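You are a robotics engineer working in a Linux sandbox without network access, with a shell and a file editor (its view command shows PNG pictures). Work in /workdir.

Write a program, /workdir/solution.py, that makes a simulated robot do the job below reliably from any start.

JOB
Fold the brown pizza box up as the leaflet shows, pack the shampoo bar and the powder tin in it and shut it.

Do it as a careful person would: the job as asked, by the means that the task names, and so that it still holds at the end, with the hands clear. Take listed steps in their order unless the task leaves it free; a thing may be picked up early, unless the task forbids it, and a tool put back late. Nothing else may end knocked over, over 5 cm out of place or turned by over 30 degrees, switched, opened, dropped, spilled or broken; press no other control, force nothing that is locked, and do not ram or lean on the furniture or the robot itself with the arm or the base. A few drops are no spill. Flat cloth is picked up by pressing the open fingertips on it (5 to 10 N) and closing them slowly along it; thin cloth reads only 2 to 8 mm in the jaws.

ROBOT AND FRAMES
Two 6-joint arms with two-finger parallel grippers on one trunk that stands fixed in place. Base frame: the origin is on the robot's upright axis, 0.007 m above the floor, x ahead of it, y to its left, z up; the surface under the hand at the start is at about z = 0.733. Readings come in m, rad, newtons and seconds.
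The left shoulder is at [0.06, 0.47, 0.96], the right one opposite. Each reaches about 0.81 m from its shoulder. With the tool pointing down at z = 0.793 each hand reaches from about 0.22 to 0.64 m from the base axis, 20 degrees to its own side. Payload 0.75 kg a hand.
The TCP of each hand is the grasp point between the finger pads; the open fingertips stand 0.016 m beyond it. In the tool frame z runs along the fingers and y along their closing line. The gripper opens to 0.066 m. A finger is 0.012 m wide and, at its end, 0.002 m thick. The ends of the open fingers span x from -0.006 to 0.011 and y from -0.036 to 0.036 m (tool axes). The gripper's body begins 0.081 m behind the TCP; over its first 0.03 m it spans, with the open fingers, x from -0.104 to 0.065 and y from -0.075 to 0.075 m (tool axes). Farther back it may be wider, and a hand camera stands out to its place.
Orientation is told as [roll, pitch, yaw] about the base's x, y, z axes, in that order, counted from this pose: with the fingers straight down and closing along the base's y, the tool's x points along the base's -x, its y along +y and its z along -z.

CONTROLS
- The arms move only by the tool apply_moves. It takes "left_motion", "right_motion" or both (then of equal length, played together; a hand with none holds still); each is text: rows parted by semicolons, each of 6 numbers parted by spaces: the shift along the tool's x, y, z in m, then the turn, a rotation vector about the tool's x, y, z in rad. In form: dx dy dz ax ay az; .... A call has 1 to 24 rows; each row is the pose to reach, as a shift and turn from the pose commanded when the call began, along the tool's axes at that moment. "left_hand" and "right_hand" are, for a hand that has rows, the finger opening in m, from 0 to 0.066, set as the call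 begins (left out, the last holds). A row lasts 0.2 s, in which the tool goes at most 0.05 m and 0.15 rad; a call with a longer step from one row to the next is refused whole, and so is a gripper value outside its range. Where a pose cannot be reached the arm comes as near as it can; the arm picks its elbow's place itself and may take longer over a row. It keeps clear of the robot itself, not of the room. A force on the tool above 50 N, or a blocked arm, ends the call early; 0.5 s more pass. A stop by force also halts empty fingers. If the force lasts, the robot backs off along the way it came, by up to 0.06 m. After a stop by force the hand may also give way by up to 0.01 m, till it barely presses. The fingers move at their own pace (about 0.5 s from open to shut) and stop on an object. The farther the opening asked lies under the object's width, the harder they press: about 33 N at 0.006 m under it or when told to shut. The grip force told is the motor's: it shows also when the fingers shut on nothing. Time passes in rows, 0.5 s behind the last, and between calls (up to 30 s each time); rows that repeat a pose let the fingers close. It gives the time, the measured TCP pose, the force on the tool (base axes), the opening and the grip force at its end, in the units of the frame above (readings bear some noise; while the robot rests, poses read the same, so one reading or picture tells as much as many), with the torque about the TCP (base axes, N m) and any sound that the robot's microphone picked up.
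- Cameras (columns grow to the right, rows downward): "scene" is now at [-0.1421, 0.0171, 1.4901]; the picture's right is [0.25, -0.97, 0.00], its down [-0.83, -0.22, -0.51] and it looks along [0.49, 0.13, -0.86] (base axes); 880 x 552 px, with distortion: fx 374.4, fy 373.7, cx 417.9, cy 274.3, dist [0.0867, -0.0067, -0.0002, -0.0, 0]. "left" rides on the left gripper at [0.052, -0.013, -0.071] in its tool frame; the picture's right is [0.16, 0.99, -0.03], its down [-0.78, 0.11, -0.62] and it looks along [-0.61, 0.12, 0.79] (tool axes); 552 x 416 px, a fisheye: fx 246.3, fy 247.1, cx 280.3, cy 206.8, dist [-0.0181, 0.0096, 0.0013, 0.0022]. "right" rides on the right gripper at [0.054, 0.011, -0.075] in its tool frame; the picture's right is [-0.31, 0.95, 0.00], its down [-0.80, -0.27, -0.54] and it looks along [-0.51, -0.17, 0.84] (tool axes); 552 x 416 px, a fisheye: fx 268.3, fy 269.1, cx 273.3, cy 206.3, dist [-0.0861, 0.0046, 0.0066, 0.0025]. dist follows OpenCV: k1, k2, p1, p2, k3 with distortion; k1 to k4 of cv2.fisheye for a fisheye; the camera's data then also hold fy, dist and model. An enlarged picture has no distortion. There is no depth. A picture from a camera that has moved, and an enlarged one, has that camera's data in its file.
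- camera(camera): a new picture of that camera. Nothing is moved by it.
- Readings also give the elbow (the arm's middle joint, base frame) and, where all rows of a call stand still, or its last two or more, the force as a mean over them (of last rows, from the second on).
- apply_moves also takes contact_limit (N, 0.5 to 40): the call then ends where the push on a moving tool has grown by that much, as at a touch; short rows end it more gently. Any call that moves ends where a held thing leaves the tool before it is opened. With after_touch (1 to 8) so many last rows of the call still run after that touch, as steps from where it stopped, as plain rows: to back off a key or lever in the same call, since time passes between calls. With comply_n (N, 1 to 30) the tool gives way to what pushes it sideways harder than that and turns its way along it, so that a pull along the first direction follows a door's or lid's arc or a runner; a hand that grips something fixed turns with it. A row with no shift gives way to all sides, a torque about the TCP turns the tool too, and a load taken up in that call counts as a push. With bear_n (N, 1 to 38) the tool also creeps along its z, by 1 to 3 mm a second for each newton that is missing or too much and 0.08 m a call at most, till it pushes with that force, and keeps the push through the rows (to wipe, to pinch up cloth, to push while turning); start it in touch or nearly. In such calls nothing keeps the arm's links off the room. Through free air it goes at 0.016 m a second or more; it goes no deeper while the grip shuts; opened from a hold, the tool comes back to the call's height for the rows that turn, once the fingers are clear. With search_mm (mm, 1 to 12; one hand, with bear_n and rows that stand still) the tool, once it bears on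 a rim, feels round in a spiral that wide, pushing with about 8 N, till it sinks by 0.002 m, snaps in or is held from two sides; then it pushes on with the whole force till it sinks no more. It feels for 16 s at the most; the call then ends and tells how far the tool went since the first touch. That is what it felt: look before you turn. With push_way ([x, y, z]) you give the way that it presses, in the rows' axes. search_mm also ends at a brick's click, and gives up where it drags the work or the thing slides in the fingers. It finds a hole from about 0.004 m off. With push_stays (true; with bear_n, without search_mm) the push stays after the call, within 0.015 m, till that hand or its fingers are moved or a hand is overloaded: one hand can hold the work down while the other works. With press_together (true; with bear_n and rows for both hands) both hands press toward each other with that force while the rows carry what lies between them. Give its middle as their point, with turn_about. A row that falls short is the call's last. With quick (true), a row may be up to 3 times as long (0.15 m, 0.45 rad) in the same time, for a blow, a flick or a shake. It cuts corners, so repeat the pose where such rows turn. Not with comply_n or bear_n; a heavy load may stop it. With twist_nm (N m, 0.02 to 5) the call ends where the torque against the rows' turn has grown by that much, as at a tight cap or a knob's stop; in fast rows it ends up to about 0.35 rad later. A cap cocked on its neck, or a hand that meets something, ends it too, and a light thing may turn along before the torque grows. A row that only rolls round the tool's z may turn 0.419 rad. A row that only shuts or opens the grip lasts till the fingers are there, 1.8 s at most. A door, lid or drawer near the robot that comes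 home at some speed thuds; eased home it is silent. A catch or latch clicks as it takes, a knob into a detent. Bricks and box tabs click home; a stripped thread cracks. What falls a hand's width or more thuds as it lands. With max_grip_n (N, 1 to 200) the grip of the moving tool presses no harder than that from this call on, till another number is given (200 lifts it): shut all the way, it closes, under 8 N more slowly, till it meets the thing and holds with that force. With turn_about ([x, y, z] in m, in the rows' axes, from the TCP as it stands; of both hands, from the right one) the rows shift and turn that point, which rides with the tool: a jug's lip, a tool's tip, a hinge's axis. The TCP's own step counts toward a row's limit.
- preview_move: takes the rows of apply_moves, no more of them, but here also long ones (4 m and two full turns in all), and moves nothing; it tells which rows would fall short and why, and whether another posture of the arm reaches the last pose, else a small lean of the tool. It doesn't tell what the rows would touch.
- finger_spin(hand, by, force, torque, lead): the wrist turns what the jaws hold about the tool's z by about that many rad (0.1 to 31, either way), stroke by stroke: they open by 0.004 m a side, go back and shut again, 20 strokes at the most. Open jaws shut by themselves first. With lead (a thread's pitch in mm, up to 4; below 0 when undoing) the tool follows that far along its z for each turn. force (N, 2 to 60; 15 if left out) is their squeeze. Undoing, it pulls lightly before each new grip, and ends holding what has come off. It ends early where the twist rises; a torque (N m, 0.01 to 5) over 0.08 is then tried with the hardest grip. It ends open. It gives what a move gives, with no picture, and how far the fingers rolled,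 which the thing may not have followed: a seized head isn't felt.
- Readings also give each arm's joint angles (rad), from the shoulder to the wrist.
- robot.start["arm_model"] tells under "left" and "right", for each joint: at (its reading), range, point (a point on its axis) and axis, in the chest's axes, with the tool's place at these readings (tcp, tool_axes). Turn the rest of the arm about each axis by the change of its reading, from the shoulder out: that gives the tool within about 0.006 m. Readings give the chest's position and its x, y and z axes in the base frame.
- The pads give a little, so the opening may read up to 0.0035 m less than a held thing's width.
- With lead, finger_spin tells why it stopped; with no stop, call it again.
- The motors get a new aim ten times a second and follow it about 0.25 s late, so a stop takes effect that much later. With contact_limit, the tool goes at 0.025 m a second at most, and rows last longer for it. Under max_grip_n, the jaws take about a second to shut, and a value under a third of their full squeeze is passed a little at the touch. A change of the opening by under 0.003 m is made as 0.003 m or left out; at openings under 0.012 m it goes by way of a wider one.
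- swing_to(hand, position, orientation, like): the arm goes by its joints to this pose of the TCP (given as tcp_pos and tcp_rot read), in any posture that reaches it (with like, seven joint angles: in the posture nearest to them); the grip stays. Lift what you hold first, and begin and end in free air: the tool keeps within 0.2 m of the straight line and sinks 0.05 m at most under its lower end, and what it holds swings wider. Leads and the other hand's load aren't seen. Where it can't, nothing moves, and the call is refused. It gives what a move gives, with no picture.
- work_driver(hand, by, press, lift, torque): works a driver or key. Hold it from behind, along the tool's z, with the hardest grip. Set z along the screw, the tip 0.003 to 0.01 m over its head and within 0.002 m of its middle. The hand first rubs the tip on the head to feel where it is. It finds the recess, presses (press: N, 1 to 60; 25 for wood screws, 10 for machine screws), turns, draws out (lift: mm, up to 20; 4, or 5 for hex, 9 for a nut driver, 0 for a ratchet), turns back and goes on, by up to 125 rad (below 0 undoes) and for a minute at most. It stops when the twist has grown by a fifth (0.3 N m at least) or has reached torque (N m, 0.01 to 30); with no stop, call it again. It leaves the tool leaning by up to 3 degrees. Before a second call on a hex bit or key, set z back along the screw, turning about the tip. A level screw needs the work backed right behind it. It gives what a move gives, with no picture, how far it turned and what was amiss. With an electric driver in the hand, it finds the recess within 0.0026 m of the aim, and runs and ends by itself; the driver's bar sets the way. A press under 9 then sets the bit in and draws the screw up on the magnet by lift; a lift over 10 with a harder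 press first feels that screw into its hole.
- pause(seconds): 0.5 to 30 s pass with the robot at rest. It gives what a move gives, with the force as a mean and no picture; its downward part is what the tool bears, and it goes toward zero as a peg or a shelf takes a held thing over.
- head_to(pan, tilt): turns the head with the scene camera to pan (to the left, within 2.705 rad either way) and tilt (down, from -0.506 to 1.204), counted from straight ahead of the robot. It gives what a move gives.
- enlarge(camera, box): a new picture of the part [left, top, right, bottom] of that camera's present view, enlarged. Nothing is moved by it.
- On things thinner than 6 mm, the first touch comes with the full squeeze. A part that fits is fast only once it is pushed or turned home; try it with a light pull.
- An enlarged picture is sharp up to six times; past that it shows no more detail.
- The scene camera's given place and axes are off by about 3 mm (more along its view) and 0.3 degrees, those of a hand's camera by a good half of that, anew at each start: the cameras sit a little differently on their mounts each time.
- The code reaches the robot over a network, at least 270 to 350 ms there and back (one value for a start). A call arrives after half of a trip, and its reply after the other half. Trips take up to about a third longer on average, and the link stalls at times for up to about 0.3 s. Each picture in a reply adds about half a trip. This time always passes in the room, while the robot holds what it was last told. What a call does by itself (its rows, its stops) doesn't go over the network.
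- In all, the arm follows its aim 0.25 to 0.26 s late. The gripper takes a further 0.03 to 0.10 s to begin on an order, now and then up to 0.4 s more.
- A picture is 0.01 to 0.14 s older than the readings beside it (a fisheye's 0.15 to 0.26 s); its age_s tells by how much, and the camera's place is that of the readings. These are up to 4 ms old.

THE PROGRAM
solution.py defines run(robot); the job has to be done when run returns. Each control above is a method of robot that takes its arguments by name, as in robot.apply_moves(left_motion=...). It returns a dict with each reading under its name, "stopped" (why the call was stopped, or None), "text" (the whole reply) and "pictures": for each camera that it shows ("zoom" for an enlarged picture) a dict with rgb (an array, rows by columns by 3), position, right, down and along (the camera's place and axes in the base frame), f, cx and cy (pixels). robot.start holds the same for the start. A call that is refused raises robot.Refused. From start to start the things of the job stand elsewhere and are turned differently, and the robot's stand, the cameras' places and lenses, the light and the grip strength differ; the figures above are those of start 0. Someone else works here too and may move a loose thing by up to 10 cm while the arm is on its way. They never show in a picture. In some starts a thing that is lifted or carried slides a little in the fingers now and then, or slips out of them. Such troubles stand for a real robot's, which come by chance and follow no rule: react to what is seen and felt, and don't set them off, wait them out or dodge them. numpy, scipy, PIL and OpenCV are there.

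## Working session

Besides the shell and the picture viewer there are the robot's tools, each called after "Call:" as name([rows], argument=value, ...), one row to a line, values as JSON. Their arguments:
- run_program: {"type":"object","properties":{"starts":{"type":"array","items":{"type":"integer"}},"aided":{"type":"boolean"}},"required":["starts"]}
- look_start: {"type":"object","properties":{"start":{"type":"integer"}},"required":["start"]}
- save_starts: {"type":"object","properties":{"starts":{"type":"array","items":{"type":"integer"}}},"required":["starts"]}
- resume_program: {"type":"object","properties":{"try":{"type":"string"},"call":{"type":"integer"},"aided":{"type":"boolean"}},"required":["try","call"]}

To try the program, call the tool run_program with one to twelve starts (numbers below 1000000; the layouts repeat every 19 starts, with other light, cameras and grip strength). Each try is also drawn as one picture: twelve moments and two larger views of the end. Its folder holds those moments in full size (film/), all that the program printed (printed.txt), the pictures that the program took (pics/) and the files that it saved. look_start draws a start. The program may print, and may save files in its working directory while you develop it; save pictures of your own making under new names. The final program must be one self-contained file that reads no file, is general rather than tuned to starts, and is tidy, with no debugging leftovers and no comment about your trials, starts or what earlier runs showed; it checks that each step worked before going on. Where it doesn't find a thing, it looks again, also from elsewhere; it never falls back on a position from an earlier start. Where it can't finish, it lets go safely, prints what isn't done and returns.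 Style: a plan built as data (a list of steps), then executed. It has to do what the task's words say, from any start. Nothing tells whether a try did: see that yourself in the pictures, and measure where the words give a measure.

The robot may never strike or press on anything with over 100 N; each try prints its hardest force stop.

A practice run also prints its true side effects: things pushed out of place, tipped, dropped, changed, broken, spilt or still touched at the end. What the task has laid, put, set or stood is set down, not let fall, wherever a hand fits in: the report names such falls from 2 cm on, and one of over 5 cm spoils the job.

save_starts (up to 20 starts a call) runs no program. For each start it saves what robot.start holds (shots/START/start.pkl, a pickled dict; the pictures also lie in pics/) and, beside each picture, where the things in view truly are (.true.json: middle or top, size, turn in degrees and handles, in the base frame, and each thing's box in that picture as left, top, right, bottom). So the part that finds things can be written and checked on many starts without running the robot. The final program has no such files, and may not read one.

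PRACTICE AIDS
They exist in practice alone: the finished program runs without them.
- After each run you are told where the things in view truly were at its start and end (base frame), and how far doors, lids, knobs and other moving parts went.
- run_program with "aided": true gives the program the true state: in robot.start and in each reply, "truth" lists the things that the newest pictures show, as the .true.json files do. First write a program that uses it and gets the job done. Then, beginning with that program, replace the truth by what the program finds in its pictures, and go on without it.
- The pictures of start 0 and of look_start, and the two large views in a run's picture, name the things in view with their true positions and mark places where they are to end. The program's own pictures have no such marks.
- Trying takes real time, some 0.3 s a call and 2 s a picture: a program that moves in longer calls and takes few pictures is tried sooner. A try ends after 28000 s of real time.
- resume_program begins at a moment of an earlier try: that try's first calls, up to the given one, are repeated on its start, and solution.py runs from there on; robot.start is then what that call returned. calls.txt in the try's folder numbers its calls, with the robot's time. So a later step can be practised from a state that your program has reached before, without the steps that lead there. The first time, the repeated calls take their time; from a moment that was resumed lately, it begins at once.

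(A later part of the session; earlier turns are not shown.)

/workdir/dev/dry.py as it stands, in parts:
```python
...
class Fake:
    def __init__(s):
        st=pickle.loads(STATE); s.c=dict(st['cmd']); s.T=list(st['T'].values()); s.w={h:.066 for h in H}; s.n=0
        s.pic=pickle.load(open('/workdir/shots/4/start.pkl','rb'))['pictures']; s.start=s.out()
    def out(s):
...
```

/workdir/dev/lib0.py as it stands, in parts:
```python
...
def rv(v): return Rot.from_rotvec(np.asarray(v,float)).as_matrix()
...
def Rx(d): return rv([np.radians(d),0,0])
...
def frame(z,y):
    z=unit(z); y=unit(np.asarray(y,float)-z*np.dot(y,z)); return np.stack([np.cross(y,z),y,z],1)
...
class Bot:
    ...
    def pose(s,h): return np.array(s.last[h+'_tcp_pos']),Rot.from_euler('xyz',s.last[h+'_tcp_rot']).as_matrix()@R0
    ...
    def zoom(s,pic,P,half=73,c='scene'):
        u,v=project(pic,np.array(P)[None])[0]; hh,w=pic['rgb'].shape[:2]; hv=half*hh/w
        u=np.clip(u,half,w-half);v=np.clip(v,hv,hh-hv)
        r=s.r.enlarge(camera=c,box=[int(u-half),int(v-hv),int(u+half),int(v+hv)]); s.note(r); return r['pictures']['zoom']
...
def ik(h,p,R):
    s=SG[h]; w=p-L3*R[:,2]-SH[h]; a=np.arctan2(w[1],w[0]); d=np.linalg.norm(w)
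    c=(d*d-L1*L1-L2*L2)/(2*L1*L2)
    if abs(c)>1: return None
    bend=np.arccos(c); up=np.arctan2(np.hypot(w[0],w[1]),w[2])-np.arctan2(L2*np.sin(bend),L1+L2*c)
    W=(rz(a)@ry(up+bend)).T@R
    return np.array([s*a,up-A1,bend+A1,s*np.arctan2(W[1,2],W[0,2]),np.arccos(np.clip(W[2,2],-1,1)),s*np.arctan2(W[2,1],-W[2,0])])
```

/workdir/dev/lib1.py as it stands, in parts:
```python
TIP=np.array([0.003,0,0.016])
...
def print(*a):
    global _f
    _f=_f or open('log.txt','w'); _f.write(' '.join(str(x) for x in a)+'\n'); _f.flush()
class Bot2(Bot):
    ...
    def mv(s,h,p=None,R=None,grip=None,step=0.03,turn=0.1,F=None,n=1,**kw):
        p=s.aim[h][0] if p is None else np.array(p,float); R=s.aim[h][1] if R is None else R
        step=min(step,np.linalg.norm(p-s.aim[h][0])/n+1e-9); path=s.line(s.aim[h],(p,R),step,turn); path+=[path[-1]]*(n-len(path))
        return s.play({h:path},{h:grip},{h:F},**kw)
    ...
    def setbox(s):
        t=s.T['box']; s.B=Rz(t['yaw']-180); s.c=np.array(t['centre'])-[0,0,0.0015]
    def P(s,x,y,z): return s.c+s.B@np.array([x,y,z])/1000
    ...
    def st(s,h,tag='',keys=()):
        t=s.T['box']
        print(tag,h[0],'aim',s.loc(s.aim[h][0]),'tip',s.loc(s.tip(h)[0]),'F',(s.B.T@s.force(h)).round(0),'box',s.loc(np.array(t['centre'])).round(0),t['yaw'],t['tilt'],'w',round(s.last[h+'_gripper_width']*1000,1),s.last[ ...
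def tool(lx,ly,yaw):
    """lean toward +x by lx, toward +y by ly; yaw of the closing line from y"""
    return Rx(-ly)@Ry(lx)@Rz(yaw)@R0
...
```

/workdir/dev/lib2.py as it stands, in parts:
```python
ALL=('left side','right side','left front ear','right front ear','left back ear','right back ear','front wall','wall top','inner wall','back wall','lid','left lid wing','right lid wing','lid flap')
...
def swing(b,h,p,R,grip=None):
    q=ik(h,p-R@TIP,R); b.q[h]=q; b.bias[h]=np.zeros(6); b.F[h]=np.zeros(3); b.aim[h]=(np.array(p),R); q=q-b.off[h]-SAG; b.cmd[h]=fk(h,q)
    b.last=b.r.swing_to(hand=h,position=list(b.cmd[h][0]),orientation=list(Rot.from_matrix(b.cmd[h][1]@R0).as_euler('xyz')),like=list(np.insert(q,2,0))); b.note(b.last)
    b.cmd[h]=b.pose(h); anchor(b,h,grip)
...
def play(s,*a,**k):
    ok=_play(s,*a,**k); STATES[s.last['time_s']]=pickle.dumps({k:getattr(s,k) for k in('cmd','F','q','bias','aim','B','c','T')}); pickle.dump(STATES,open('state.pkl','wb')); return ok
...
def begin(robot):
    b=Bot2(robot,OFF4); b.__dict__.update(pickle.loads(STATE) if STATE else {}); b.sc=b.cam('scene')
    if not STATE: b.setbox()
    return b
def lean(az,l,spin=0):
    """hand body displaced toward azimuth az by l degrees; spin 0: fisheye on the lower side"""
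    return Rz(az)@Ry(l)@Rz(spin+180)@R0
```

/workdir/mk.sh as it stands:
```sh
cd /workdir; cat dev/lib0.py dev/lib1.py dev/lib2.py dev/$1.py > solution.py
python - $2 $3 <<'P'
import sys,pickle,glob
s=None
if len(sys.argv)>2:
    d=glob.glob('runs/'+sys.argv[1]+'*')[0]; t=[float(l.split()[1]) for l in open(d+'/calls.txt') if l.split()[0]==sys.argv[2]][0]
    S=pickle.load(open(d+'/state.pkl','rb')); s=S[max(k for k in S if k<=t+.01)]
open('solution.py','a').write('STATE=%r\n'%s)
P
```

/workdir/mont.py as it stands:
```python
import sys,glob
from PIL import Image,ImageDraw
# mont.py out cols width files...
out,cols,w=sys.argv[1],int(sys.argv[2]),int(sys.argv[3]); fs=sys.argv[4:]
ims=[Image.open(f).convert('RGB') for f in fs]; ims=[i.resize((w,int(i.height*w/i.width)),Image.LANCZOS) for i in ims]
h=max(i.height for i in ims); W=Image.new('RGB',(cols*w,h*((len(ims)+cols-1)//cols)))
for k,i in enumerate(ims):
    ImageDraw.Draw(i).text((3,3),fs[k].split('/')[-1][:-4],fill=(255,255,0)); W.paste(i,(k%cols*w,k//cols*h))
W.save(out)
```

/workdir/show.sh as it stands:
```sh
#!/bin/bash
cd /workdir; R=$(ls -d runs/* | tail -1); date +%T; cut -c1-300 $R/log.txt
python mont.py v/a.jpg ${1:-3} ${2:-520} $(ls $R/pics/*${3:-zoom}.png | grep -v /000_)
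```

```bash
cd /workdir && ./show.sh 2 600
```

```text
09:36:28
shut r aim [45. 73. 26.] tip [46.8 74.  29.2] F [2. 0. 1.] box [-1.  1.  2.] -166.0 0 w 8.7 11.6 [88.3, 88.3, 90.0, 69.6, 110.5]
['heard: click, click']
10 r aim [45. 73. 16.] tip [47.1 74.3 19.1] F [-4. -3. 15.] box [-1.  1.  2.] -166.0 0 w 9.3 12.8 [88.7, 88.7, 89.6, 80.6, 99.8]
{'stopped': None, 'time_s': 626.7, 'head pan, tilt': [0.239, 1.129], 'heard': 'click, click', 'stops so far': '1, the hardest at 50 N'}
shut r aim [45. 73. 26.] tip [41.9 70.8 12.2] F [ 9.  4. -0.] box [-2. -2.  2.] -166.0 0 w 8.4 22.6 [88.7, 88.7, 89.6, 80.7, 99.8]
200 r aim [45. 73. 16.] tip [42.1 71.3 11.6] F [-1. -2. 26.] box [-2. -2.  2.] -166.0 0 w 8.4 23.4 [88.7, 88.7, 89.6, 80.7, 99.8]
{'stopped': None, 'time_s': 632.4, 'head pan, tilt': [0.239, 1.129], 'stops so far': '1, the hardest at 50 N'}
up r aim [45. 73. 75.] tip [41.9 76.  73.2] F [ 1.  1. -3.] box [-2. -6.  2.] -166.0 0 w 40.4 0.1 [88.7, 88.7, 89.5, 80.2, 98.8]
anchor r 640.7 [-1.6 -3.7  6.3]
pin r aim [ -0. -86.   2.] tip [  2.2 -85.8   2.9] F [ 1. -1. 22.] box [-2. 15.  2.] -166.0 0 w 65.8 0.0 [66.0, 68.2, -0.0, 0.0]
anchor l 649.9 [ 2.9 -0.  -0.1]
touch l aim [-20.  78.  25.] tip [-22.1  81.5  20.3] F [-4. 12.  6.] box [0. 0. 6.] -166.0 4 w 0.0 18.2 [66.5, 69.2, 3.6, 0.0]
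18 l aim [-20.   63.2  71.6] tip [-16.6  72.9  58.4] F [-2. 17.  0.] box [-0. -1. 16.] -166.0 10 w 0.0 17.9 [66.8, 69.8, 10.1, 0.2]
36 l aim [-20.   34.7 111.4] tip [  1.5  43.8 108.8] F [-4. 28.  9.] box [  8. -12.  40.] -169.0 22 w 0.0 17.9 [67.5, 70.3, 11.0, 11.6]
54 l aim [-20.   -4.7 140.4] tip [ 15.9   7.1 142. ] F [-3. 31. 12.] box [ 22. -33.  64.] -171.0 35 w 0.0 17.9 [69.0, 72.7, 12.1, 22.7]
72 l aim [-20.  -51.2 155.8] tip [  7.3 -44.7 157.9] F [ 2. 15.  6.] box [ 18. -50.  66.] -170.0 58 w 0.0 18.2 [105.0, 99.6, 57.8, 7.0]
36 l aim [-20.   34.7 111.4] tip [-19.   35.6 107.2] F [ 4. -9. -2.] box [ 19. -19.  34.] -169.0 25 w 0.0 17.8 [80.7, 80.8, 24.7, 6.8]
0 l aim [-20.  78.  25.] tip [-20.5  66.6  45.5] F [-4. 10. 12.] box [ 19. -17.   2.] -170.0 0 w 0.0 18.3 [100.6, 100.5, 0.0, 6.6]
off r aim [ -0. -86.  90.] tip [  1.7 -84.6  89.9] F [ 1. -0. -4.] box [34. 15.  2.] -165.0 0 w 0.0 16.7 [65.7, 68.3, 4.8, 6.4]
```

View /workdir/v/a.jpg

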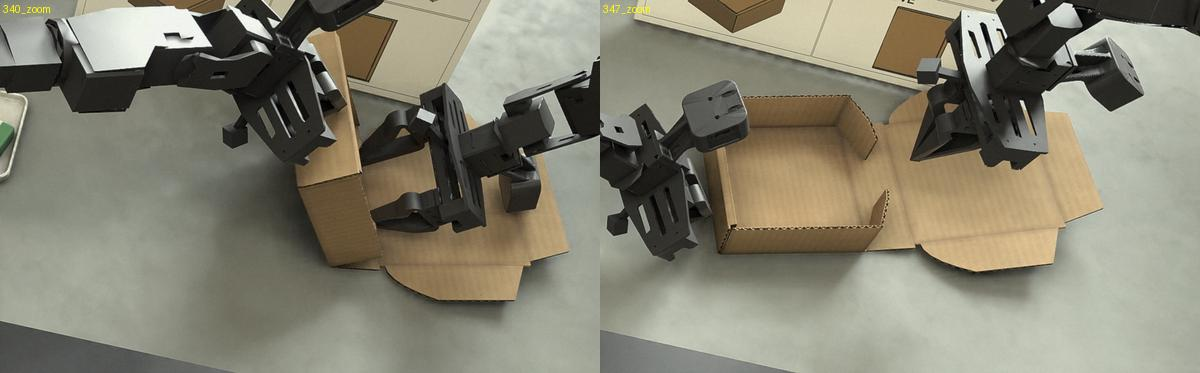

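```bash
cd /workdir && grep -n "swing_to" runs/027_start4/calls.txt | tail -2; cat > dev/e21.py <<'E'
def run(robot):
    b=begin(robot); P=b.P; h='right'; l='left'; b.setbox(); K=ALL[4:6]+ALL[9:11]
    at=lambda y,z,l=0:(P(0,y,z),b.B@tool(0,l,-90))
    o=np.array([0,-76.6,1.5]); r=np.array([-10,78,25])-o
    def tip(a,d=0): return P(*(o+Rx(a)@(r+[0,d,0]))),lean(115,45+a/5)
    swing(b,l,tip(0,25)[0]+[0,0,.04],tip(0)[1],grip=0.); b.mv(l,*tip(0,15)); b.mv(l,*tip(0,4),n=3)
    swing(b,h,*at(-120,75,-15),grip=.066); b.mv(h,*at(-120,9,-15)); b.mv(h,*at(-84,9,-10),step=.008); b.mv(h,*at(-84,2,-10),F=(0,0,-15),n=4); b.st(h,'pin',K); b.setbox()
    b.mv(l,*tip(0,3),F=b.B@[0,-4,0],n=4); b.st(l,'touch',K)
    def both(a0,a1):
        A=np.linspace(a0,a1,int(abs(a1-a0)/3)+1)
        b.play({l:[tip(a,3) for a in A],h:[at(-84,2+a/30,-min(42,10+a*.6)) for a in A]},F={l:b.B@Rx(a1)@[0,-4,0]}); b.st(l,a1,K)
    for a in(0,18,36,54): both(a,a+18)
    b.zoom(b.sc,P(0,-60,60),120)
    b.mv(h,*at(-82,8,-42),F=(0,0,0),n=4)
    for a0,a1 in((72,48),(48,24),(24,0)):
        A=np.linspace(a0,a1,9)
        b.play({l:[tip(a,3) for a in A],h:[at(-76-a/12,8,-a*42/72) for a in A]},F={l:b.B@Rx(a1)@[0,-1.5,0]}); b.st(l,a1,K)
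    b.mv(h,*at(-76,90,0)); b.mv(l,*tip(0,25),F=(0,0,0),n=3); b.st(h,'off',K)
    b.zoom(b.sc,P(0,-100,60),120)
E
```

```text
270:270 638.8 s swing_to
275:275 648.0 s swing_to
```

```bash
cd /workdir && ./mk.sh e21 027 269 && python dev/dry.py
```

```text
call 15 left {'joint': np.float64(0.012)} [ 1.11  1.1   0.57  0.05  0.44 -0.07]
dry ok
```

Call:
resume_program(try="027_start4", call=269, aided=true)

```text
start 4: the program ran to its end; ended at 678 s after 23 calls; force stops 0; side effects: trial box roll is still touched; picture: runs/028_start4/film.png
truly, at the start (base frame, m): brown pizza box middle [0.344, -0.149, 0.746], turned 175.0 degrees; shampoo bar middle [0.433, 0.139, 0.759], turned 73.0 degrees; brown pizza box inside top [0.344, -0.151, 0.748], turned 175.0 degrees; powder tin middle [0.422, 0.228, 0.759], turned 35.0 degrees; brown pizza box right side middle [0.239, -0.14, 0.746], turned to -0.0 degrees (shut 90.0, open 0.0); brown pizza box front wall middle [0.353, -0.049, 0.746], turned to -0.0 degrees (shut 90.0, open 0.0); brown pizza box inner wall middle [0.358, 0.005, 0.746], turned to 0.0 degrees (shut 90.0, open 0.0); brown pizza box back wall middle [0.335, -0.25, 0.746], turned to -0.0 degrees (shut 90.0, open 0.0); brown pizza box right front ear middle [0.248, -0.038, 0.746], turned to -0.0 degrees (shut 90.0, open 0.0); brown pizza box wall top middle [0.356, -0.022, 0.746], turned to -0.0 degrees (shut 90.0, open 0.0); brown pizza box left side middle [0.449, -0.159, 0.746], turned to -0.0 degrees (shut 90.0, open 0.0); brown pizza box right back ear middle [0.23, -0.24, 0.746], turned to 0.0 degrees (shut 90.0, open 0.0); brown pizza box left front ear middle [0.458, -0.057, 0.746], turned to -0.0 degrees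 (shut 90.0, open 0.0); brown pizza box left back ear middle [0.44, -0.259, 0.746], turned to 0.0 degrees (shut 90.0, open 0.0); goods tray middle [0.444, 0.186, 0.751], turned 0.0 degrees; brown pizza box lid middle [0.326, -0.345, 0.746], turned to 0.0 degrees (shut 90.0, open 0.0)
truly, at the end (base frame, m): brown pizza box middle [0.405, -0.141, 0.747], turned -165.0 degrees; shampoo bar middle [0.433, 0.139, 0.759], turned 73.0 degrees; brown pizza box inside top [0.405, -0.143, 0.748], turned -165.0 degrees; powder tin middle [0.422, 0.228, 0.759], turned 35.0 degrees; brown pizza box wall top middle [0.386, -0.07, 0.795], turned to 82.0 degrees (shut 90.0, open 0.0); brown pizza box inner wall middle [0.387, -0.074, 0.772], turned to 97.1 degrees (shut 90.0, open 0.0); brown pizza box front wall middle [0.385, -0.067, 0.771], turned to 89.4 degrees (shut 90.0, open 0.0); brown pizza box right front ear middle [0.335, -0.084, 0.771], turned to 89.6 degrees (shut 90.0, open 0.0); brown pizza box lid middle [0.454, -0.321, 0.795], turned to -0.7 degrees (shut 90.0, open 0.0); brown pizza box back wall middle [0.431, -0.236, 0.757], turned to 23.7 degrees (shut 90.0, open 0.0); brown pizza box right back ear middle [0.372, -0.23, 0.772], turned to 81.0 degrees (shut 90.0, open 0.0); brown pizza box left back ear middle [0.479, -0.201, 0.772], turned to 81.0 degrees (shut 90.0, open 0.0); brown pizza box right side middle [0.326, -0.162, 0.771], turned to 88.9 degrees (shut 90.0, open 0.0); brown pizza box left side middle [0.484, -0.119, 0.771], turned to 88.9 degrees (shut 90.0, open 0.0); brown pizza box right lid wing middle [0.362, -0.348, 0.797], turned to 0.4 degrees (shut 90.0, open 0.0); brown pizza box left lid wing middle [0.546, -0.298, 0.797], turned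 to 0.2 degrees (shut 90.0, open 0.0)
truly, parts that move: brown pizza box right side turns from 90 (shut) to 0 (open) degrees: -0 at the start, -0 to 88.9 on the way, 88.9 at the end; brown pizza box front wall turns from 90 (shut) to 0 (open) degrees: -0 at the start, -0 to 90.6 on the way, 89.4 at the end; brown pizza box inner wall turns from 90 (shut) to 0 (open) degrees: 0 at the start, 0 to 110.5 on the way, 97.1 at the end; brown pizza box back wall turns from 90 (shut) to 0 (open) degrees: -0 at the start, -0.3 to 68.9 on the way, 23.7 at the end; brown pizza box right front ear turns from 90 (shut) to 0 (open) degrees: -0 at the start, -0 to 90.8 on the way, 89.6 at the end; brown pizza box wall top turns from 90 (shut) to 0 (open) degrees: -0 at the start, -0 to 82 on the way, 82 at the end; brown pizza box left side turns from 90 (shut) to 0 (open) degrees: -0 at the start, -0 to 88.9 on the way, 88.9 at the end; brown pizza box right back ear turns from 90 (shut) to 0 (open) degrees: 0 at the start, 0 to 140.8 on the way, 81 at the end
```

```bash
cd /workdir && ./show.sh 2 600
```

```text
09:39:14
anchor l 641.4 [ 1.2 -0.4 -0.4]
anchor r 648.0 [ 0.5 -1.   5.1]
pin r aim [  0. -84.   2.] tip [ -1.9 -87.9   2.6] F [-1. -3. 20.] box [0. 0. 2.] -166.0 0 w 65.5 0.1 [83.4, 83.4, -0.0, 0.0]
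touch l aim [-10.  81.  25.] tip [-8.3 80.2 24.7] F [-4. 11.  5.] box [-0. -1.  6.] -166.0 4 w 0.0 17.5 [86.4, 87.0, 3.8, 0.0]
18 l aim [-10.   66.   72.6] tip [-7.7 67.4 68.6] F [-1.  6. -3.] box [ 0. -3. 20.] -166.0 14 w 0.0 18.2 [86.4, 87.0, 14.0, 0.0]
36 l aim [-10.   37.1 113.1] tip [ -7.1  39.  108.4] F [-2. 14.  2.] box [  0. -10.  40.] -166.0 30 w 0.0 17.7 [95.3, 97.5, 30.1, 0.0]
54 l aim [-10.   -3.  142.8] tip [ -6.7  -2.2 141.4] F [-2. 16.  5.] box [  0. -27.  60.] -166.0 49 w 0.0 18.2 [110.1, 114.4, 49.5, 0.0]
72 l aim [-10.  -50.2 158.6] tip [ -6.3 -51.3 160.2] F [-2. 14.  7.] box [  0. -50.  74.] -166.0 69 w 0.0 17.6 [134.1, 140.7, 68.7, 0.0]
48 l aim [-10.   11.4 134.3] tip [-11.3  11.2 126. ] F [  4. -13.  -3.] box [ -2. -27.  48.] -164.0 38 w 0.0 17.9 [137.1, 137.3, 37.8, -0.0]
24 l aim [-10.   57.8  87.1] tip [-11.6  56.5  84.3] F [  2. -10.  -4.] box [-4. -7. 18.] -163.0 12 w 0.0 18.0 [112.0, 116.2, 27.1, -0.4]
0 l aim [-10.  81.  25.] tip [-8.9 66.5 50.8] F [-3.  7. 15.] box [-4.  9.  2.] -165.0 0 w 0.0 17.9 [89.4, 92.8, 23.7, -0.5]
off r aim [ -0. -76.  90.] tip [ -0.6 -78.4  92.5] F [ 1. -1. -4.] box [-0. 31.  2.] -165.0 0 w 66.0 0.2 [81.0, 81.0, 23.7, -0.7]
```

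View /workdir/v/a.jpg

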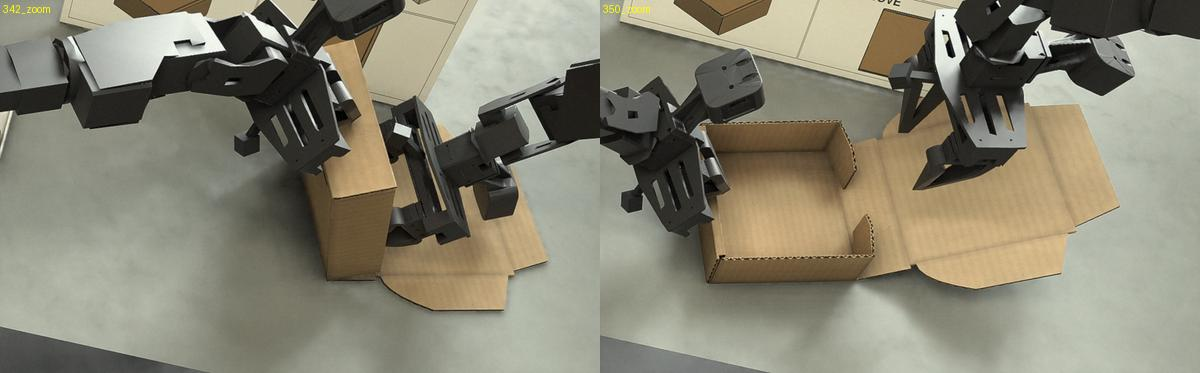

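```bash
cd /workdir && tail -2 runs/028_start4/calls.txt; cat >> dev/lib2.py <<'E'
HINGE={'back wall':(None,(0,-76.6),(0,-1)),'lid':('back wall',(0,-124.6),(0,-1)),'lid flap':('lid',(0,-267.7),(0,-1)),'left lid wing':('lid',(77,0),(1,0)),'right lid wing':('lid',(-77,0),(-1,0))}
def place(n,A):
    if n is None: return np.eye(3),np.array([0,0,1.5])
    par,o,u=HINGE[n]; R,t=place(par,A); o=np.array([*o,0.]); Q=rv(np.cross([*u,0],[0,0,1.])*np.radians(A.get(n,0)))
    return R@Q,t+R@(o-Q@o)
def grasp(b,n,A,g,a,sign):
    R,t=place(n,A); return b.P(*(R@[*g,0]+t)),b.B@R@frame([-a[0],-a[1],0],[0,0,sign])
def angles(b): return {k:b.T[k]['now'] for k in HINGE if k in b.T}
E
cat > /tmp/t.py <<'E'
import sys; sys.path.insert(0,'/workdir/dev')
import builtins
exec(open('/workdir/dev/lib0.py').read()+open('/workdir/dev/lib1.py').read()+open('/workdir/dev/lib2.py').read()); print=builtins.print
class B: 
    B=np.eye(3)
    def P(s,*x): return s.c+np.array(x)/1000
b=B()
for cy in(-.08,-.22):
  b.c=np.array([.37,cy,.745])
  for n,g,a,sign,bw in(('lid flap',(0,-288),(0,-1),1,50),('lid flap',(-30,-288),(-.6,-.8),1,50),('left lid wing',(102,-228),(.5,-.87),1,50),('right lid wing',(-102,-228),(-.5,-.87),1,50)):
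    print(n,a,cy)
    for w in(0,40,80,120):
        p,R=grasp(b,n,{'back wall':bw,n:w},g,a,sign); q=ik('right',p-R@TIP,R); print('  ',w,p.round(3),(p-.216*R[:,2]).round(2),None if q is None else q.round(2))
E
python /tmp/t.py; python - <<'P'
import json,glob
for f in sorted(glob.glob('/workdir/shots/*/pics/*.true.json')):
    for t in json.load(open(f))['things']:
        if 'pizza' not in t['name'] and t['name'] not in('shampoo bar','powder tin','goods tray','leaflet'): print(f.split('/')[3],t['name'],t.get('centre'),t.get('size'))
P
```

```text
291 676.9 s apply_moves
292 677.2 s enlarge
lid flap (0, -1) -0.08
   0 [ 0.37  -0.292  0.908] [ 0.37 -0.43  1.07] [ 0.12  0.06  2.16  0.85  1.01 -0.38]
   40 [ 0.37  -0.279  0.913] [ 0.37 -0.28  1.13] [ 0.55  0.11  1.88 -0.    1.15  0.55]
   80 [ 0.37  -0.266  0.908] [ 0.37 -0.13  1.07] [ 0.83  0.48  1.52 -0.45  1.68  0.91]
   120 [ 0.37  -0.259  0.896] [ 0.37 -0.05  0.93] [ 0.93  0.91  1.23 -0.8   2.18  0.91]
lid flap (-0.6, -0.8) -0.08
   0 [ 0.34  -0.292  0.908] [ 0.21 -0.4   1.04] [ 0.4  -0.31  2.72  2.12  0.28 -1.38]
   40 [ 0.34  -0.279  0.913] [ 0.21 -0.28  1.09] [ 0.89 -0.19  2.39 -0.84  0.68  1.5 ]
   80 [ 0.34  -0.266  0.908] [ 0.21 -0.16  1.04] [ 1.12  0.22  2.06 -0.91  1.32  1.34]
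   120 [ 0.34  -0.259  0.896] [ 0.21 -0.09  0.93] [ 1.19  0.65  1.84 -1.05  1.77  1.11]
left lid wing (0.5, -0.87) -0.08
   0 [ 0.472 -0.254  0.862] [ 0.58 -0.37  1.01] [ 0.18  0.8   1.19  0.7   1.66 -0.13]
   40 [ 0.466 -0.242  0.873] [ 0.55 -0.31  1.06] [ 0.32  0.67  1.23  0.43  1.54 -0.6 ]
   80 [ 0.451 -0.235  0.878] [ 0.47 -0.27  1.09] [ 0.45  0.43  1.54  0.22  1.18 -1.06]
   120 [ 0.434 -0.237  0.876] [ 0.38 -0.29  1.08] [ 0.53  0.2   1.94  0.11  0.66 -1.55]
right lid wing (-0.5, -0.87) -0.08
   0 [ 0.268 -0.254  0.862] [ 0.16 -0.37  1.01] [ 0.74 -0.23  2.85  2.91  0.32 -1.95]
   40 [ 0.274 -0.242  0.873] [ 0.19 -0.31  1.06] [ 0.87 -0.23  2.56 -0.29  0.32  1.96]
   80 [ 0.289 -0.235  0.878] [ 0.27 -0.27  1.09] [ 0.74 -0.06  2.25  0.11  0.77  2.1 ]
   120 [ 0.306 -0.237  0.876] [ 0.36 -0.29  1.08] [0.55 0.14 2.03 0.37 1.1  2.36]
lid flap (0, -1) -0.22
   0 [ 0.37  -0.432  0.908] [ 0.37 -0.57  1.07] [-0.31  0.1   2.11  0.7   1.27 -0.64]
   40 [ 0.37  -0.419  0.913] [ 0.37 -0.42  1.13] [ 0.16 -0.04  2.07 -0.    1.11  0.16]
   80 [ 0.37  -0.406  0.908] [ 0.37 -0.27  1.07] [ 0.57  0.22  1.94 -0.58  1.44  0.79]
   120 [ 0.37  -0.399  0.896] [ 0.37 -0.19  0.93] [ 0.74  0.65  1.79 -0.87  1.87  1.05]
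lid flap (-0.6, -0.8) -0.22
   0 [ 0.34  -0.432  0.908] [ 0.21 -0.54  1.04] [-0.45 -0.3   2.7   1.33  0.84 -1.22]
   40 [ 0.34  -0.419  0.913] [ 0.21 -0.42  1.09] [ 0.32 -0.49  2.65 -0.49  0.41  0.71]
   80 [ 0.34  -0.406  0.908] [ 0.21 -0.3   1.04] [ 0.85 -0.09  2.5  -1.1   1.09  1.33]
   120 [ 0.34  -0.399  0.896] [ 0.21 -0.23  0.93] [ 1.01  0.43  2.35 -1.19  1.56  1.34]
left lid wing (0.5, -0.87) -0.22
   0 [ 0.472 -0.394  0.862] [ 0.58 -0.51  1.01] [-0.08  0.78  1.24  0.55  1.78 -0.35]
   40 [ 0.466 -0.382  0.873] [ 0.55 -0.45  1.06] [ 0.05  0.58  1.39  0.34  1.57 -0.86]
   80 [ 0.451 -0.375  0.878] [ 0.47 -0.41  1.09] [ 0.14  0.31  1.74  0.21  1.16 -1.38]
   120 [ 0.434 -0.377  0.876] [ 0.38 -0.43  1.08] [ 0.14  0.07  2.13  0.3   0.68 -2.07]
right lid wing (-0.5, -0.87) -0.22
   0 [ 0.268 -0.394  0.862] [ 0.16 -0.51  1.01] [-0.41 -0.34  2.93  1.36  0.81 -1.35]
   40 [ 0.274 -0.382  0.873] [ 0.19 -0.45  1.06] [ 0.14 -0.52  2.78  0.56  0.5   0.54]
   80 [ 0.289 -0.375  0.878] [ 0.27 -0.41  1.09] [ 0.25 -0.28  2.48  0.21  0.83  1.54]
   120 [ 0.306 -0.377  0.876] [ 0.36 -0.43  1.08] [0.14 0.01 2.21 0.29 1.17 2.  ]
18 laundry tub [0.483, 0.549, 0.774] [0.206, 0.317, 0.082]
18 laundry tub [0.483, 0.549, 0.774] [0.206, 0.317, 0.082]
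18 laundry tub [0.483, 0.549, 0.774] [0.206, 0.317, 0.082]
6 laundry tub [0.526, 0.444, 0.783] [0.19, 0.308, 0.088]
6 checked towel [0.545, 0.469, 0.767] None
6 laundry tub [0.526, 0.444, 0.783] [0.19, 0.308, 0.088]
6 checked towel [0.545, 0.469, 0.767] None
6 laundry tub [0.526, 0.444, 0.783] [0.19, 0.308, 0.088]
6 checked towel [0.545, 0.469, 0.767] None
```

```bash
cd /workdir && cat > dev/e22.py <<'E'
def run(robot):
    b=begin(robot); P=b.P; h='right'; l='left'; b.setbox(); K=ALL[4:6]+ALL[9:]
    b.mv(l,b.aim[l][0]+[0,0,.04]); b.mv(h,b.aim[h][0]+[0,-.1,.1]); b.setbox()
    at=lambda z:(P(-81.5,35,z),b.B@tool(0,35,-90))
    swing(b,l,*at(75),grip=.04); b.mv(l,*at(30)); b.mv(l,grip=0,n=4); b.st(l,'held',K)
    b.B=np.eye(3); b.c[:2]=.37,-.12; b.mv(l,*at(30),step=.008,turn=.03); b.mv(l,F=(0,0,-8),n=3); b.st(l,'moved',K); b.setbox()
    for n,g,a in(('right lid wing',(-104,-228),(-.17,-.98)),('left lid wing',(104,-228),(.3,-.95)),('lid flap',(-15,-286),(-.3,-.95))):
        b.setbox(); A=angles(b); b0=A['back wall']; g=np.array(g); a=np.array(a)
        G=lambda bw,w,out=0:grasp(b,n,dict(A,**{'back wall':bw,n:w}),g+a*out,a,1)
        R=G(max(b0,38),0)[1]
        swing(b,h,G(b0,0,50)[0]+[0,0,.04],R,grip=.05); b.mv(h,G(b0,0,50)[0]); b.mv(h,G(b0,0)[0],step=.015); b.mv(h,*G(max(b0,38),0),grip=0,max_grip_n=15,n=7); b.st(h,n,K)
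        up=90 if 'wing' in n else 55
        b.play({h:[G(x,0) for x in np.linspace(max(b0,38),up,12)]}); b.st(h,'up',K)
        b.play({h:[G(up,x) for x in np.linspace(0,118,22)]}); b.st(h,'bent',K)
        b.zoom(b.sc,P(0,-100,110),120)
        b.play({h:[G(up+(52-up)*x,118-58*x) for x in np.linspace(0,1,14)]}); b.st(h,'back',K)
        b.mv(h,grip=.03,max_grip_n=200,n=3); b.mv(h,*G(52,60,90)); b.st(h,'off',K)
    b.zoom(b.sc,P(0,-100,110),120)
E
./mk.sh e22 028 291 && python dev/dry.py
```

```text
Traceback (most recent call last):
  File "/workdir/dev/dry.py", line 35, in <module>
    run(Fake()); print('dry ok')
    ~~~^^^^^^^^
  File "<string>", line 317, in run
  File "<string>", line 175, in swing
TypeError: unsupported operand type(s) for -: 'NoneType' and 'float'
```

Call:
resume_program(try="028_start4", call=291, aided=true)

```text
start 4: the program ran to its end; ended at 770 s after 43 calls; force stops 0; side effects: trial box right side is still touched; picture: runs/029_start4/film.png
truly, at the start (base frame, m): brown pizza box middle [0.344, -0.149, 0.746], turned 175.0 degrees; shampoo bar middle [0.433, 0.139, 0.759], turned 73.0 degrees; brown pizza box inside top [0.344, -0.151, 0.748], turned 175.0 degrees; powder tin middle [0.422, 0.228, 0.759], turned 35.0 degrees; brown pizza box right side middle [0.239, -0.14, 0.746], turned to -0.0 degrees (shut 90.0, open 0.0); brown pizza box front wall middle [0.353, -0.049, 0.746], turned to -0.0 degrees (shut 90.0, open 0.0); brown pizza box inner wall middle [0.358, 0.005, 0.746], turned to 0.0 degrees (shut 90.0, open 0.0); brown pizza box back wall middle [0.335, -0.25, 0.746], turned to -0.0 degrees (shut 90.0, open 0.0); brown pizza box right front ear middle [0.248, -0.038, 0.746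], turned to -0.0 degrees (shut 90.0, open 0.0); brown pizza box wall top middle [0.356, -0.022, 0.746], turned to -0.0 degrees (shut 90.0, open 0.0); brown pizza box left side middle [0.449, -0.159, 0.746], turned to -0.0 degrees (shut 90.0, open 0.0); brown pizza box right back ear middle [0.23, -0.24, 0.746], turned to 0.0 degrees (shut 90.0, open 0.0); brown pizza box left front ear middle [0.458, -0.057, 0.746], turned to -0.0 degrees (shut 90.0, open 0.0); brown pizza box left back ear middle [0.44, -0.259, 0.746], turned to 0.0 degrees (shut 90.0, open 0.0); goods tray middle [0.444, 0.186, 0.751], turned 0.0 degrees; brown pizza box lid middle [0.326, -0.345, 0.746], turned to 0.0 degrees (shut 90.0, open 0.0)
truly, at the end (base frame, m): brown pizza box middle [0.375, -0.12, 0.747], turned 179.0 degrees; shampoo bar middle [0.433, 0.139, 0.759], turned 73.0 degrees; brown pizza box inside top [0.375, -0.122, 0.749], turned 179.0 degrees; powder tin middle [0.422, 0.228, 0.759], turned 35.0 degrees; brown pizza box right side middle [0.293, -0.119, 0.771], turned to 90.6 degrees (shut 90.0, open 0.0); brown pizza box inner wall middle [0.375, -0.05, 0.772], turned to 97.1 degrees (shut 90.0, open 0.0); brown pizza box wall top middle [0.375, -0.047, 0.796], turned to 82.0 degrees (shut 90.0, open 0.0); brown pizza box front wall middle [0.375, -0.043, 0.771], turned to 89.5 degrees (shut 90.0, open 0.0); brown pizza box right back ear middle [0.319, -0.194, 0.77], turned to 86.7 degrees (shut 90.0, open 0.0); brown pizza box lid flap middle [0.371, -0.346, 0.886], turned to 49.5 degrees (shut 90.0, open 0.0); brown pizza box back wall middle [0.374, -0.216, 0.762], turned to 38.5 degrees (shut 90.0, open 0.0); brown pizza box left side middle [0.457, -0.121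, 0.772], turned to 88.8 degrees (shut 90.0, open 0.0); brown pizza box left back ear middle [0.429, -0.197, 0.772], turned to 84.4 degrees (shut 90.0, open 0.0); brown pizza box right lid wing middle [0.286, -0.282, 0.835], turned to 58.3 degrees (shut 90.0, open 0.0); brown pizza box lid middle [0.372, -0.29, 0.822], turned to 0.2 degrees (shut 90.0, open 0.0); brown pizza box left lid wing middle [0.458, -0.284, 0.837], turned to 59.5 degrees (shut 90.0, open 0.0)
truly, parts that move: brown pizza box right side turns from 90 (shut) to 0 (open) degrees: -0 at the start, -0 to 90.7 on the way, 90.6 at the end; brown pizza box front wall turns from 90 (shut) to 0 (open) degrees: -0 at the start, -0 to 90.6 on the way, 89.5 at the end; brown pizza box inner wall turns from 90 (shut) to 0 (open) degrees: 0 at the start, 0 to 98.8 on the way, 97.1 at the end; brown pizza box back wall turns from 90 (shut) to 0 (open) degrees: -0 at the start, -0 to 84.3 on the way, 38.5 at the end; brown pizza box right front ear turns from 90 (shut) to 0 (open) degrees: -0 at the start, -0 to -0 on the way, -0 at the end; brown pizza box wall top turns from 90 (shut) to 0 (open) degrees: -0 at the start, -0 to 82 on the way, 82 at the end; brown pizza box left side turns from 90 (shut) to 0 (open) degrees: -0 at the start, -0 to 88.9 on the way, 88.8 at the end; brown pizza box right back ear turns from 90 (shut) to 0 (open) degrees: 0 at the start, 0 to 140.8 on the way, 86.7 at the end
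```

```bash
cd /workdir && ./show.sh 2 600
```

```text
09:43:59
anchor l 683.8 [-1.5 -0.9 -1.6]
held l aim [-81.5  35.   30. ] tip [-84.2  36.   29.9] F [-1.  3.  2.] box [-2. -0.  2.] -165.0 0 w 1.9 23.1 [80.9, 80.9, 23.5, -1.0, 0.2, 0.4, 0.0]
moved l aim [-81.5  35.   30. ] tip [-78.9  34.6  29.7] F [ 2. -2. 10.] box [ 3. -2.  2.] 180.0 0 w 1.9 23.0 [80.9, 80.9, 23.5, -1.0, 0.2, 0.4, 0.0]
anchor r 696.1 [-1.1 -0.4 -0.5]
right lid wing r aim [-104.  -197.    93.3] tip [-105.1 -198.7   94.1] F [ 4. -4. -0.] box [0. 0. 2.] 180.0 0 w 2.1 23.1 [84.1, 84.2, 37.0, 1.1, 0.2, 0.1, 0.0]
up r aim [-104.   -78.4  152.9] tip [-102.9  -80.9  154.9] F [-2. -6.  7.] box [0. 0. 2.] 179.0 0 w 2.2 14.2 [88.7, 88.8, 79.9, 11.3, 0.2, 0.0, 0.0]
bent r aim [-64.3 -54.6 153.3] tip [-67.1 -57.  153.3] F [-5. -5.  6.] box [0. 0. 2.] 179.0 0 w 2.4 14.2 [89.0, 89.0, 82.5, 8.6, 0.2, 114.0, -13.8]
back r aim [ -90.5 -153.1  134.4] tip [ -93.1 -154.5  135.5] F [ 6.  6. -4.] box [-1. -1.  2.] 179.0 0 w 2.2 14.1 [86.1, 86.3, 51.3, 0.1, 0.2, 58.3, -1.4]
off r aim [ -98.2 -198.3  211.3] tip [-100.  -199.6  212. ] F [-0.  0. -4.] box [-1.  0.  2.] 179.0 0 w 30.1 0.0 [84.0, 84.4, 36.2, -0.1, 0.2, 58.3, -1.4]
anchor r 721.6 [ 0.9 -1.1 -0.7]
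left lid wing r aim [ 104.  -196.    94.6] tip [ 104.7 -196.9   94.2] F [ 7. -1.  0.] box [0. 0. 2.] 179.0 0 w 1.9 16.2 [84.6, 85.0, 39.9, -1.3, -0.1, 58.3, -1.4]
up r aim [104.  -76.8 152.9] tip [107.8 -79.9 151.6] F [-10.  -6.  -2.] box [1. 1. 2.] -180.0 0 w 2.2 14.1 [89.1, 89.2, 84.3, 6.1, -0.8, 58.3, -1.4]
bent r aim [ 64.3 -52.9 152.9] tip [ 67.5 -56.8 153.3] F [ 8.  7. -1.] box [2. 2. 2.] -180.0 0 w 2.2 13.6 [88.8, 88.9, 81.1, 8.6, 115.0, 58.3, -1.4]
back r aim [  90.5 -151.6  135.1] tip [  91.7 -154.   135.4] F [1. 1. 1.] box [1. 0. 4.] 179.0 1 w 2.2 14.4 [85.9, 87.2, 49.8, 1.8, 59.5, 58.3, -1.4]
off r aim [ 104.  -185.9  216.8] tip [ 106.3 -187.4  216.7] F [ 1. -0. -4.] box [1. 0. 2.] 179.0 0 w 30.1 0.1 [84.2, 86.1, 37.3, -0.0, 59.5, 58.3, -1.4]
anchor r 747.7 [-2.2 -2.4 -1.3]
lid flap r aim [ -15.  -241.6  130.4] tip [ -15.3 -241.6  132.5] F [ 2. -2. -0.] box [-0.  1.  0.] 179.0 0 w 2.2 22.9 [84.5, 86.3, 39.3, 0.0, 59.5, 58.3, -1.0]
up r aim [ -15.  -196.7  173. ] tip [ -15.5 -197.   174.9] F [ 0.  1. -6.] box [0. 0. 2.] 179.0 0 w 2.2 14.2 [86.4, 87.4, 54.4, 1.7, 59.5, 58.3, -1.0]
['right hand out of reach, approached as far as the arm can: row 21 (row 21: the arm would meet the other arm; short by 0.003 m and 0.105 rad)', 'the right wrist leant on something, up to 23 N']
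bent r aim [ -15.  -168.   160.3] tip [ -10.5 -167.4  169. ] F [-2. -2.  3.] box [3. 3. 2.] -180.0 1 w 3.4 14.4 [86.1, 87.6, 51.0, 3.1, 59.5, 58.3, 96.4]
['the right wrist leant on something, up to 20 N']
back r aim [ -15.  -187.4  169.1] tip [ -14.3 -192.1  169.7] F [3. 4. 1.] box [2. 2. 2.] 179.0 1 w 2.2 11.8 [85.9, 87.5, 49.3, 2.0, 59.5, 58.3, 49.7]
off r aim [ -42.  -155.4  248.3] tip [ -42.9 -177.   253.5] F [ 0.  1. -3.] box [2. 2. 2.] 179.0 0 w 30.3 0.0 [84.4, 86.7, 38.5, 0.2, 59.5, 58.3, 49.5]
```

View /workdir/v/a.jpg

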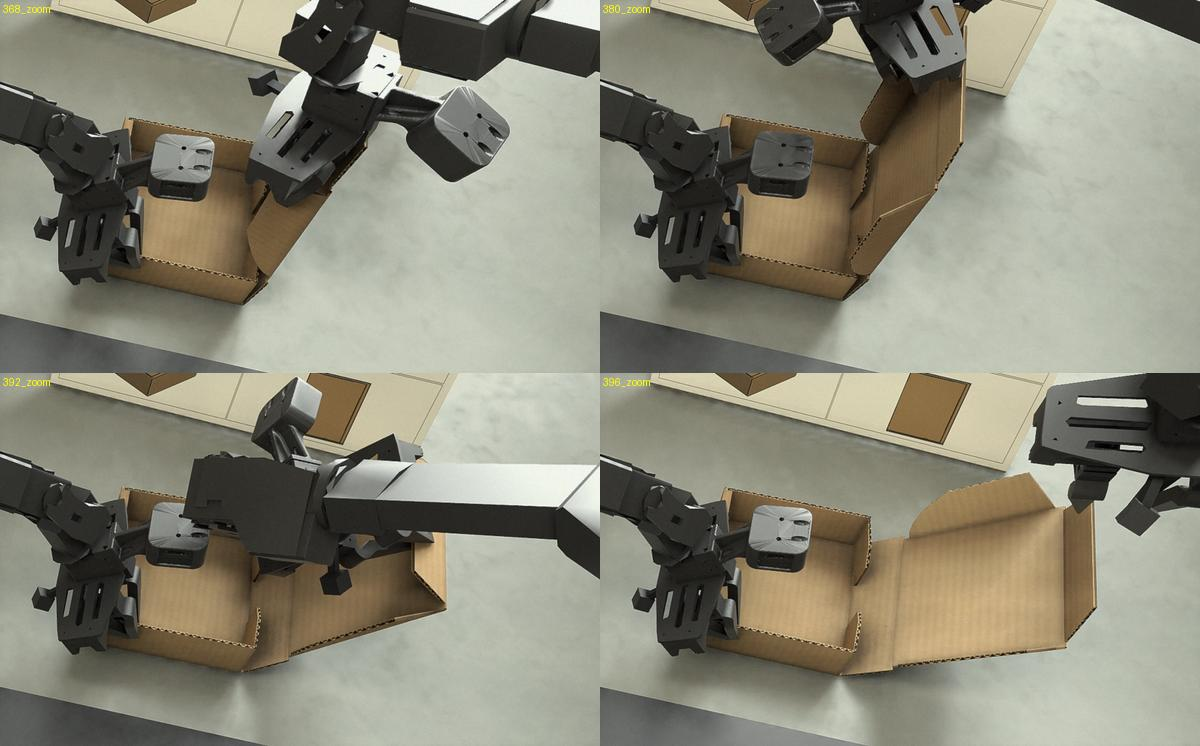

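```bash
cd /workdir && tail -2 runs/029_start4/calls.txt; cat > dev/e23.py <<'E'
def run(robot):
    b=begin(robot); P=b.P; h='right'; l='left'; b.setbox(); K=ALL[9:]
    b.cmd[h]=b.pose(h); swing(b,h,P(30,-330,200),tool(0,-50,-90))
    b.mv(l,grip=.04,F=(0,0,0),n=3); b.mv(l,b.aim[l][0]+[0,0,.06]); b.setbox()
    for c,az,xy in(((.433,.139),73,(32,-18)),((.422,.228),90,(-30,14))):
        p=np.array([*c,.755]); swing(b,l,p+[0,0,.07],lean(az,25),grip=.066); b.mv(l,p,step=.015); b.mv(l,grip=0,max_grip_n=15,n=6); b.mv(l,p+[0,0,.07]); b.st(l,'got')
        b.mv(l,P(*xy,80),lean(90,25)); b.mv(l,P(*xy,10),step=.015); b.mv(l,F=(0,0,-2),n=2); b.mv(l,grip=.058,max_grip_n=200,n=3); b.st(l,'put'); b.mv(l,P(*xy,80)); b.setbox()
    at=lambda z:(P(-81.5,35,z),b.B@tool(0,35,-90))
    swing(b,l,*at(75),grip=.03); b.mv(l,*at(32)); b.mv(l,grip=0,F=(0,0,-6),n=4); b.st(l,'held',K); b.setbox()
    b.zoom(b.sc,P(0,-50,50),120)
    def lidf(t):
        bw=min(t,88); R,o=place('lid',{'back wall':bw,'lid':t-bw}); return b.B@R,P(*o)
    def fork(t,w,tau):
        R,o=lidf(t); g=np.interp(t,[0,60,118,150],[70,70,45,25]); Q=lidf(max(t,60))[0]
        y=np.array([np.cos(np.radians(tau)),0,np.sin(np.radians(tau))]); a=np.cos(np.radians(g))*np.array([y[2],0,-y[0]])+[0,-np.sin(np.radians(g)),0]
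        return o+R@[0,-.2677,0]+Q@(np.array([45,32,-1.5-5.5*np.sin(np.radians(g))])+y*w/2)/1000,Q@frame(-a,y)
    p,R=fork(20,50,0); swing(b,h,p+[0,-.04,.05],R,grip=.05); b.mv(h,p+[0,-.04,0]); b.mv(h,p)
    for t0,t1 in((20,60),(60,90),(90,118)):
        b.play({h:[fork(t,50,np.interp(t,[60,118],[0,12])) for t in np.linspace(t0,t1,12)]}); b.st(h,t1,K)
    b.zoom(b.sc,P(0,-50,80),120)
    b.mv(l,grip=.03,F=(0,0,0),n=3); b.mv(l,*at(70)); b.st(l,'off',K); b.setbox()
    def wing(t,w):
        R,o=lidf(t); w=np.radians(w); return o+R@np.array([-77-22*np.cos(w)-3,-215,22*np.sin(w)])/1000,lean(150,45)
    p,R=wing(118,60); b.mv(l,P(-130,35,90),grip=0.); swing(b,l,p+[-.03,0,0],R); b.mv(l,p+[-.006,0,0],n=3); b.st(l,'near',K)
    b.play({l:[wing(118,50+50*x) for x in np.linspace(0,1,10)],h:[fork(118,50-12*x,12+26*x) for x in np.linspace(0,1,10)]},{h:.038},{l:b.B@[2,0,0],h:b.B@[-2,0,0]}); b.st(l,'squeeze',K); b.st(h)
    b.zoom(b.sc,P(0,-30,80),100)
    for t0,t1 in((118,128),(128,138),(138,152)):
        T=np.linspace(t0,t1,6); b.play({l:[wing(t,100) for t in T],h:[fork(t,38,38) for t in T]}); b.st(l,t1,K)
    b.zoom(b.sc,P(0,0,60),100)
    b.mv(l,b.aim[l][0]+[-.04,0,.01],F=(0,0,0)); b.st(l,'off',K)
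E
./mk.sh e23 029 333 && python dev/dry.py
```

```text
333 769.4 s apply_moves
334 769.8 s enlargeTraceback (most recent call last):
  File "/workdir/dev/dry.py", line 35, in <module>
    run(Fake()); print('dry ok')
    ~~~^^^^^^^^
  File "<string>", line 313, in run
  File "<string>", line 111, in mv
  File "<string>", line 290, in play
  File "<string>", line 97, in play
RuntimeError: unreachable left [ 0.4093 -0.1108  0.8255]
```

```bash
cd /workdir && python - <<'P'
s=open('dev/e23.py').read()
s=s.replace("    b.mv(l,grip=.04,F=(0,0,0),n=3);","    b.mv(l,b.aim[l][0]+[-.02,.05,0],F=(0,0,0),step=.008); b.mv(l,grip=.04,n=3);",1)
open('dev/e23.py','w').write(s)
P
./mk.sh e23 029 333 && python dev/dry.py
```

```text
Traceback (most recent call last):
  File "/workdir/dev/dry.py", line 35, in <module>
    run(Fake()); print('dry ok')
    ~~~^^^^^^^^
  File "<string>", line 313, in run
  File "<string>", line 111, in mv
  File "<string>", line 290, in play
  File "<string>", line 97, in play
RuntimeError: unreachable left [ 0.4093 -0.1108  0.8255]
```

```bash
cd /workdir && sed -i "s/^        s.pic=pickle/        if os.environ.get('C'): v=eval(os.environ['C']); st['T']['box']['centre'][:2]=v[:2]; st['T']['box']['yaw']=180+v[2]\n        s.pic=pickle/" dev/dry.py && C=.355,-.07,0 python dev/dry.py
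```

```text
call 30 left {'plate': np.float64(0.012)} [ 1.08  0.63  1.74  0.83  0.35 -1.24]Traceback (most recent call last):
  File "/workdir/dev/dry.py", line 36, in <module>
    run(Fake()); print('dry ok')
    ~~~^^^^^^^^
  File "<string>", line 334, in run
  File "<string>", line 290, in play
  File "<string>", line 97, in play
RuntimeError: unreachable right [ 0.415  -0.0688  0.8729]
```

```bash
cd /workdir && sed -i "s/\[70,70,45,25\]/[70,70,22,-10]/" dev/e23.py && ./mk.sh e23 029 333 && C=.355,-.07,0 python dev/dry.py
```

```text
call 30 left {'plate': np.float64(0.012)} [ 1.08  0.63  1.74  0.83  0.35 -1.24]
call 50 left {'plate': np.float64(0.011)} [ 1.36  0.63  1.6  -1.15  0.63  1.72]
dry ok
```

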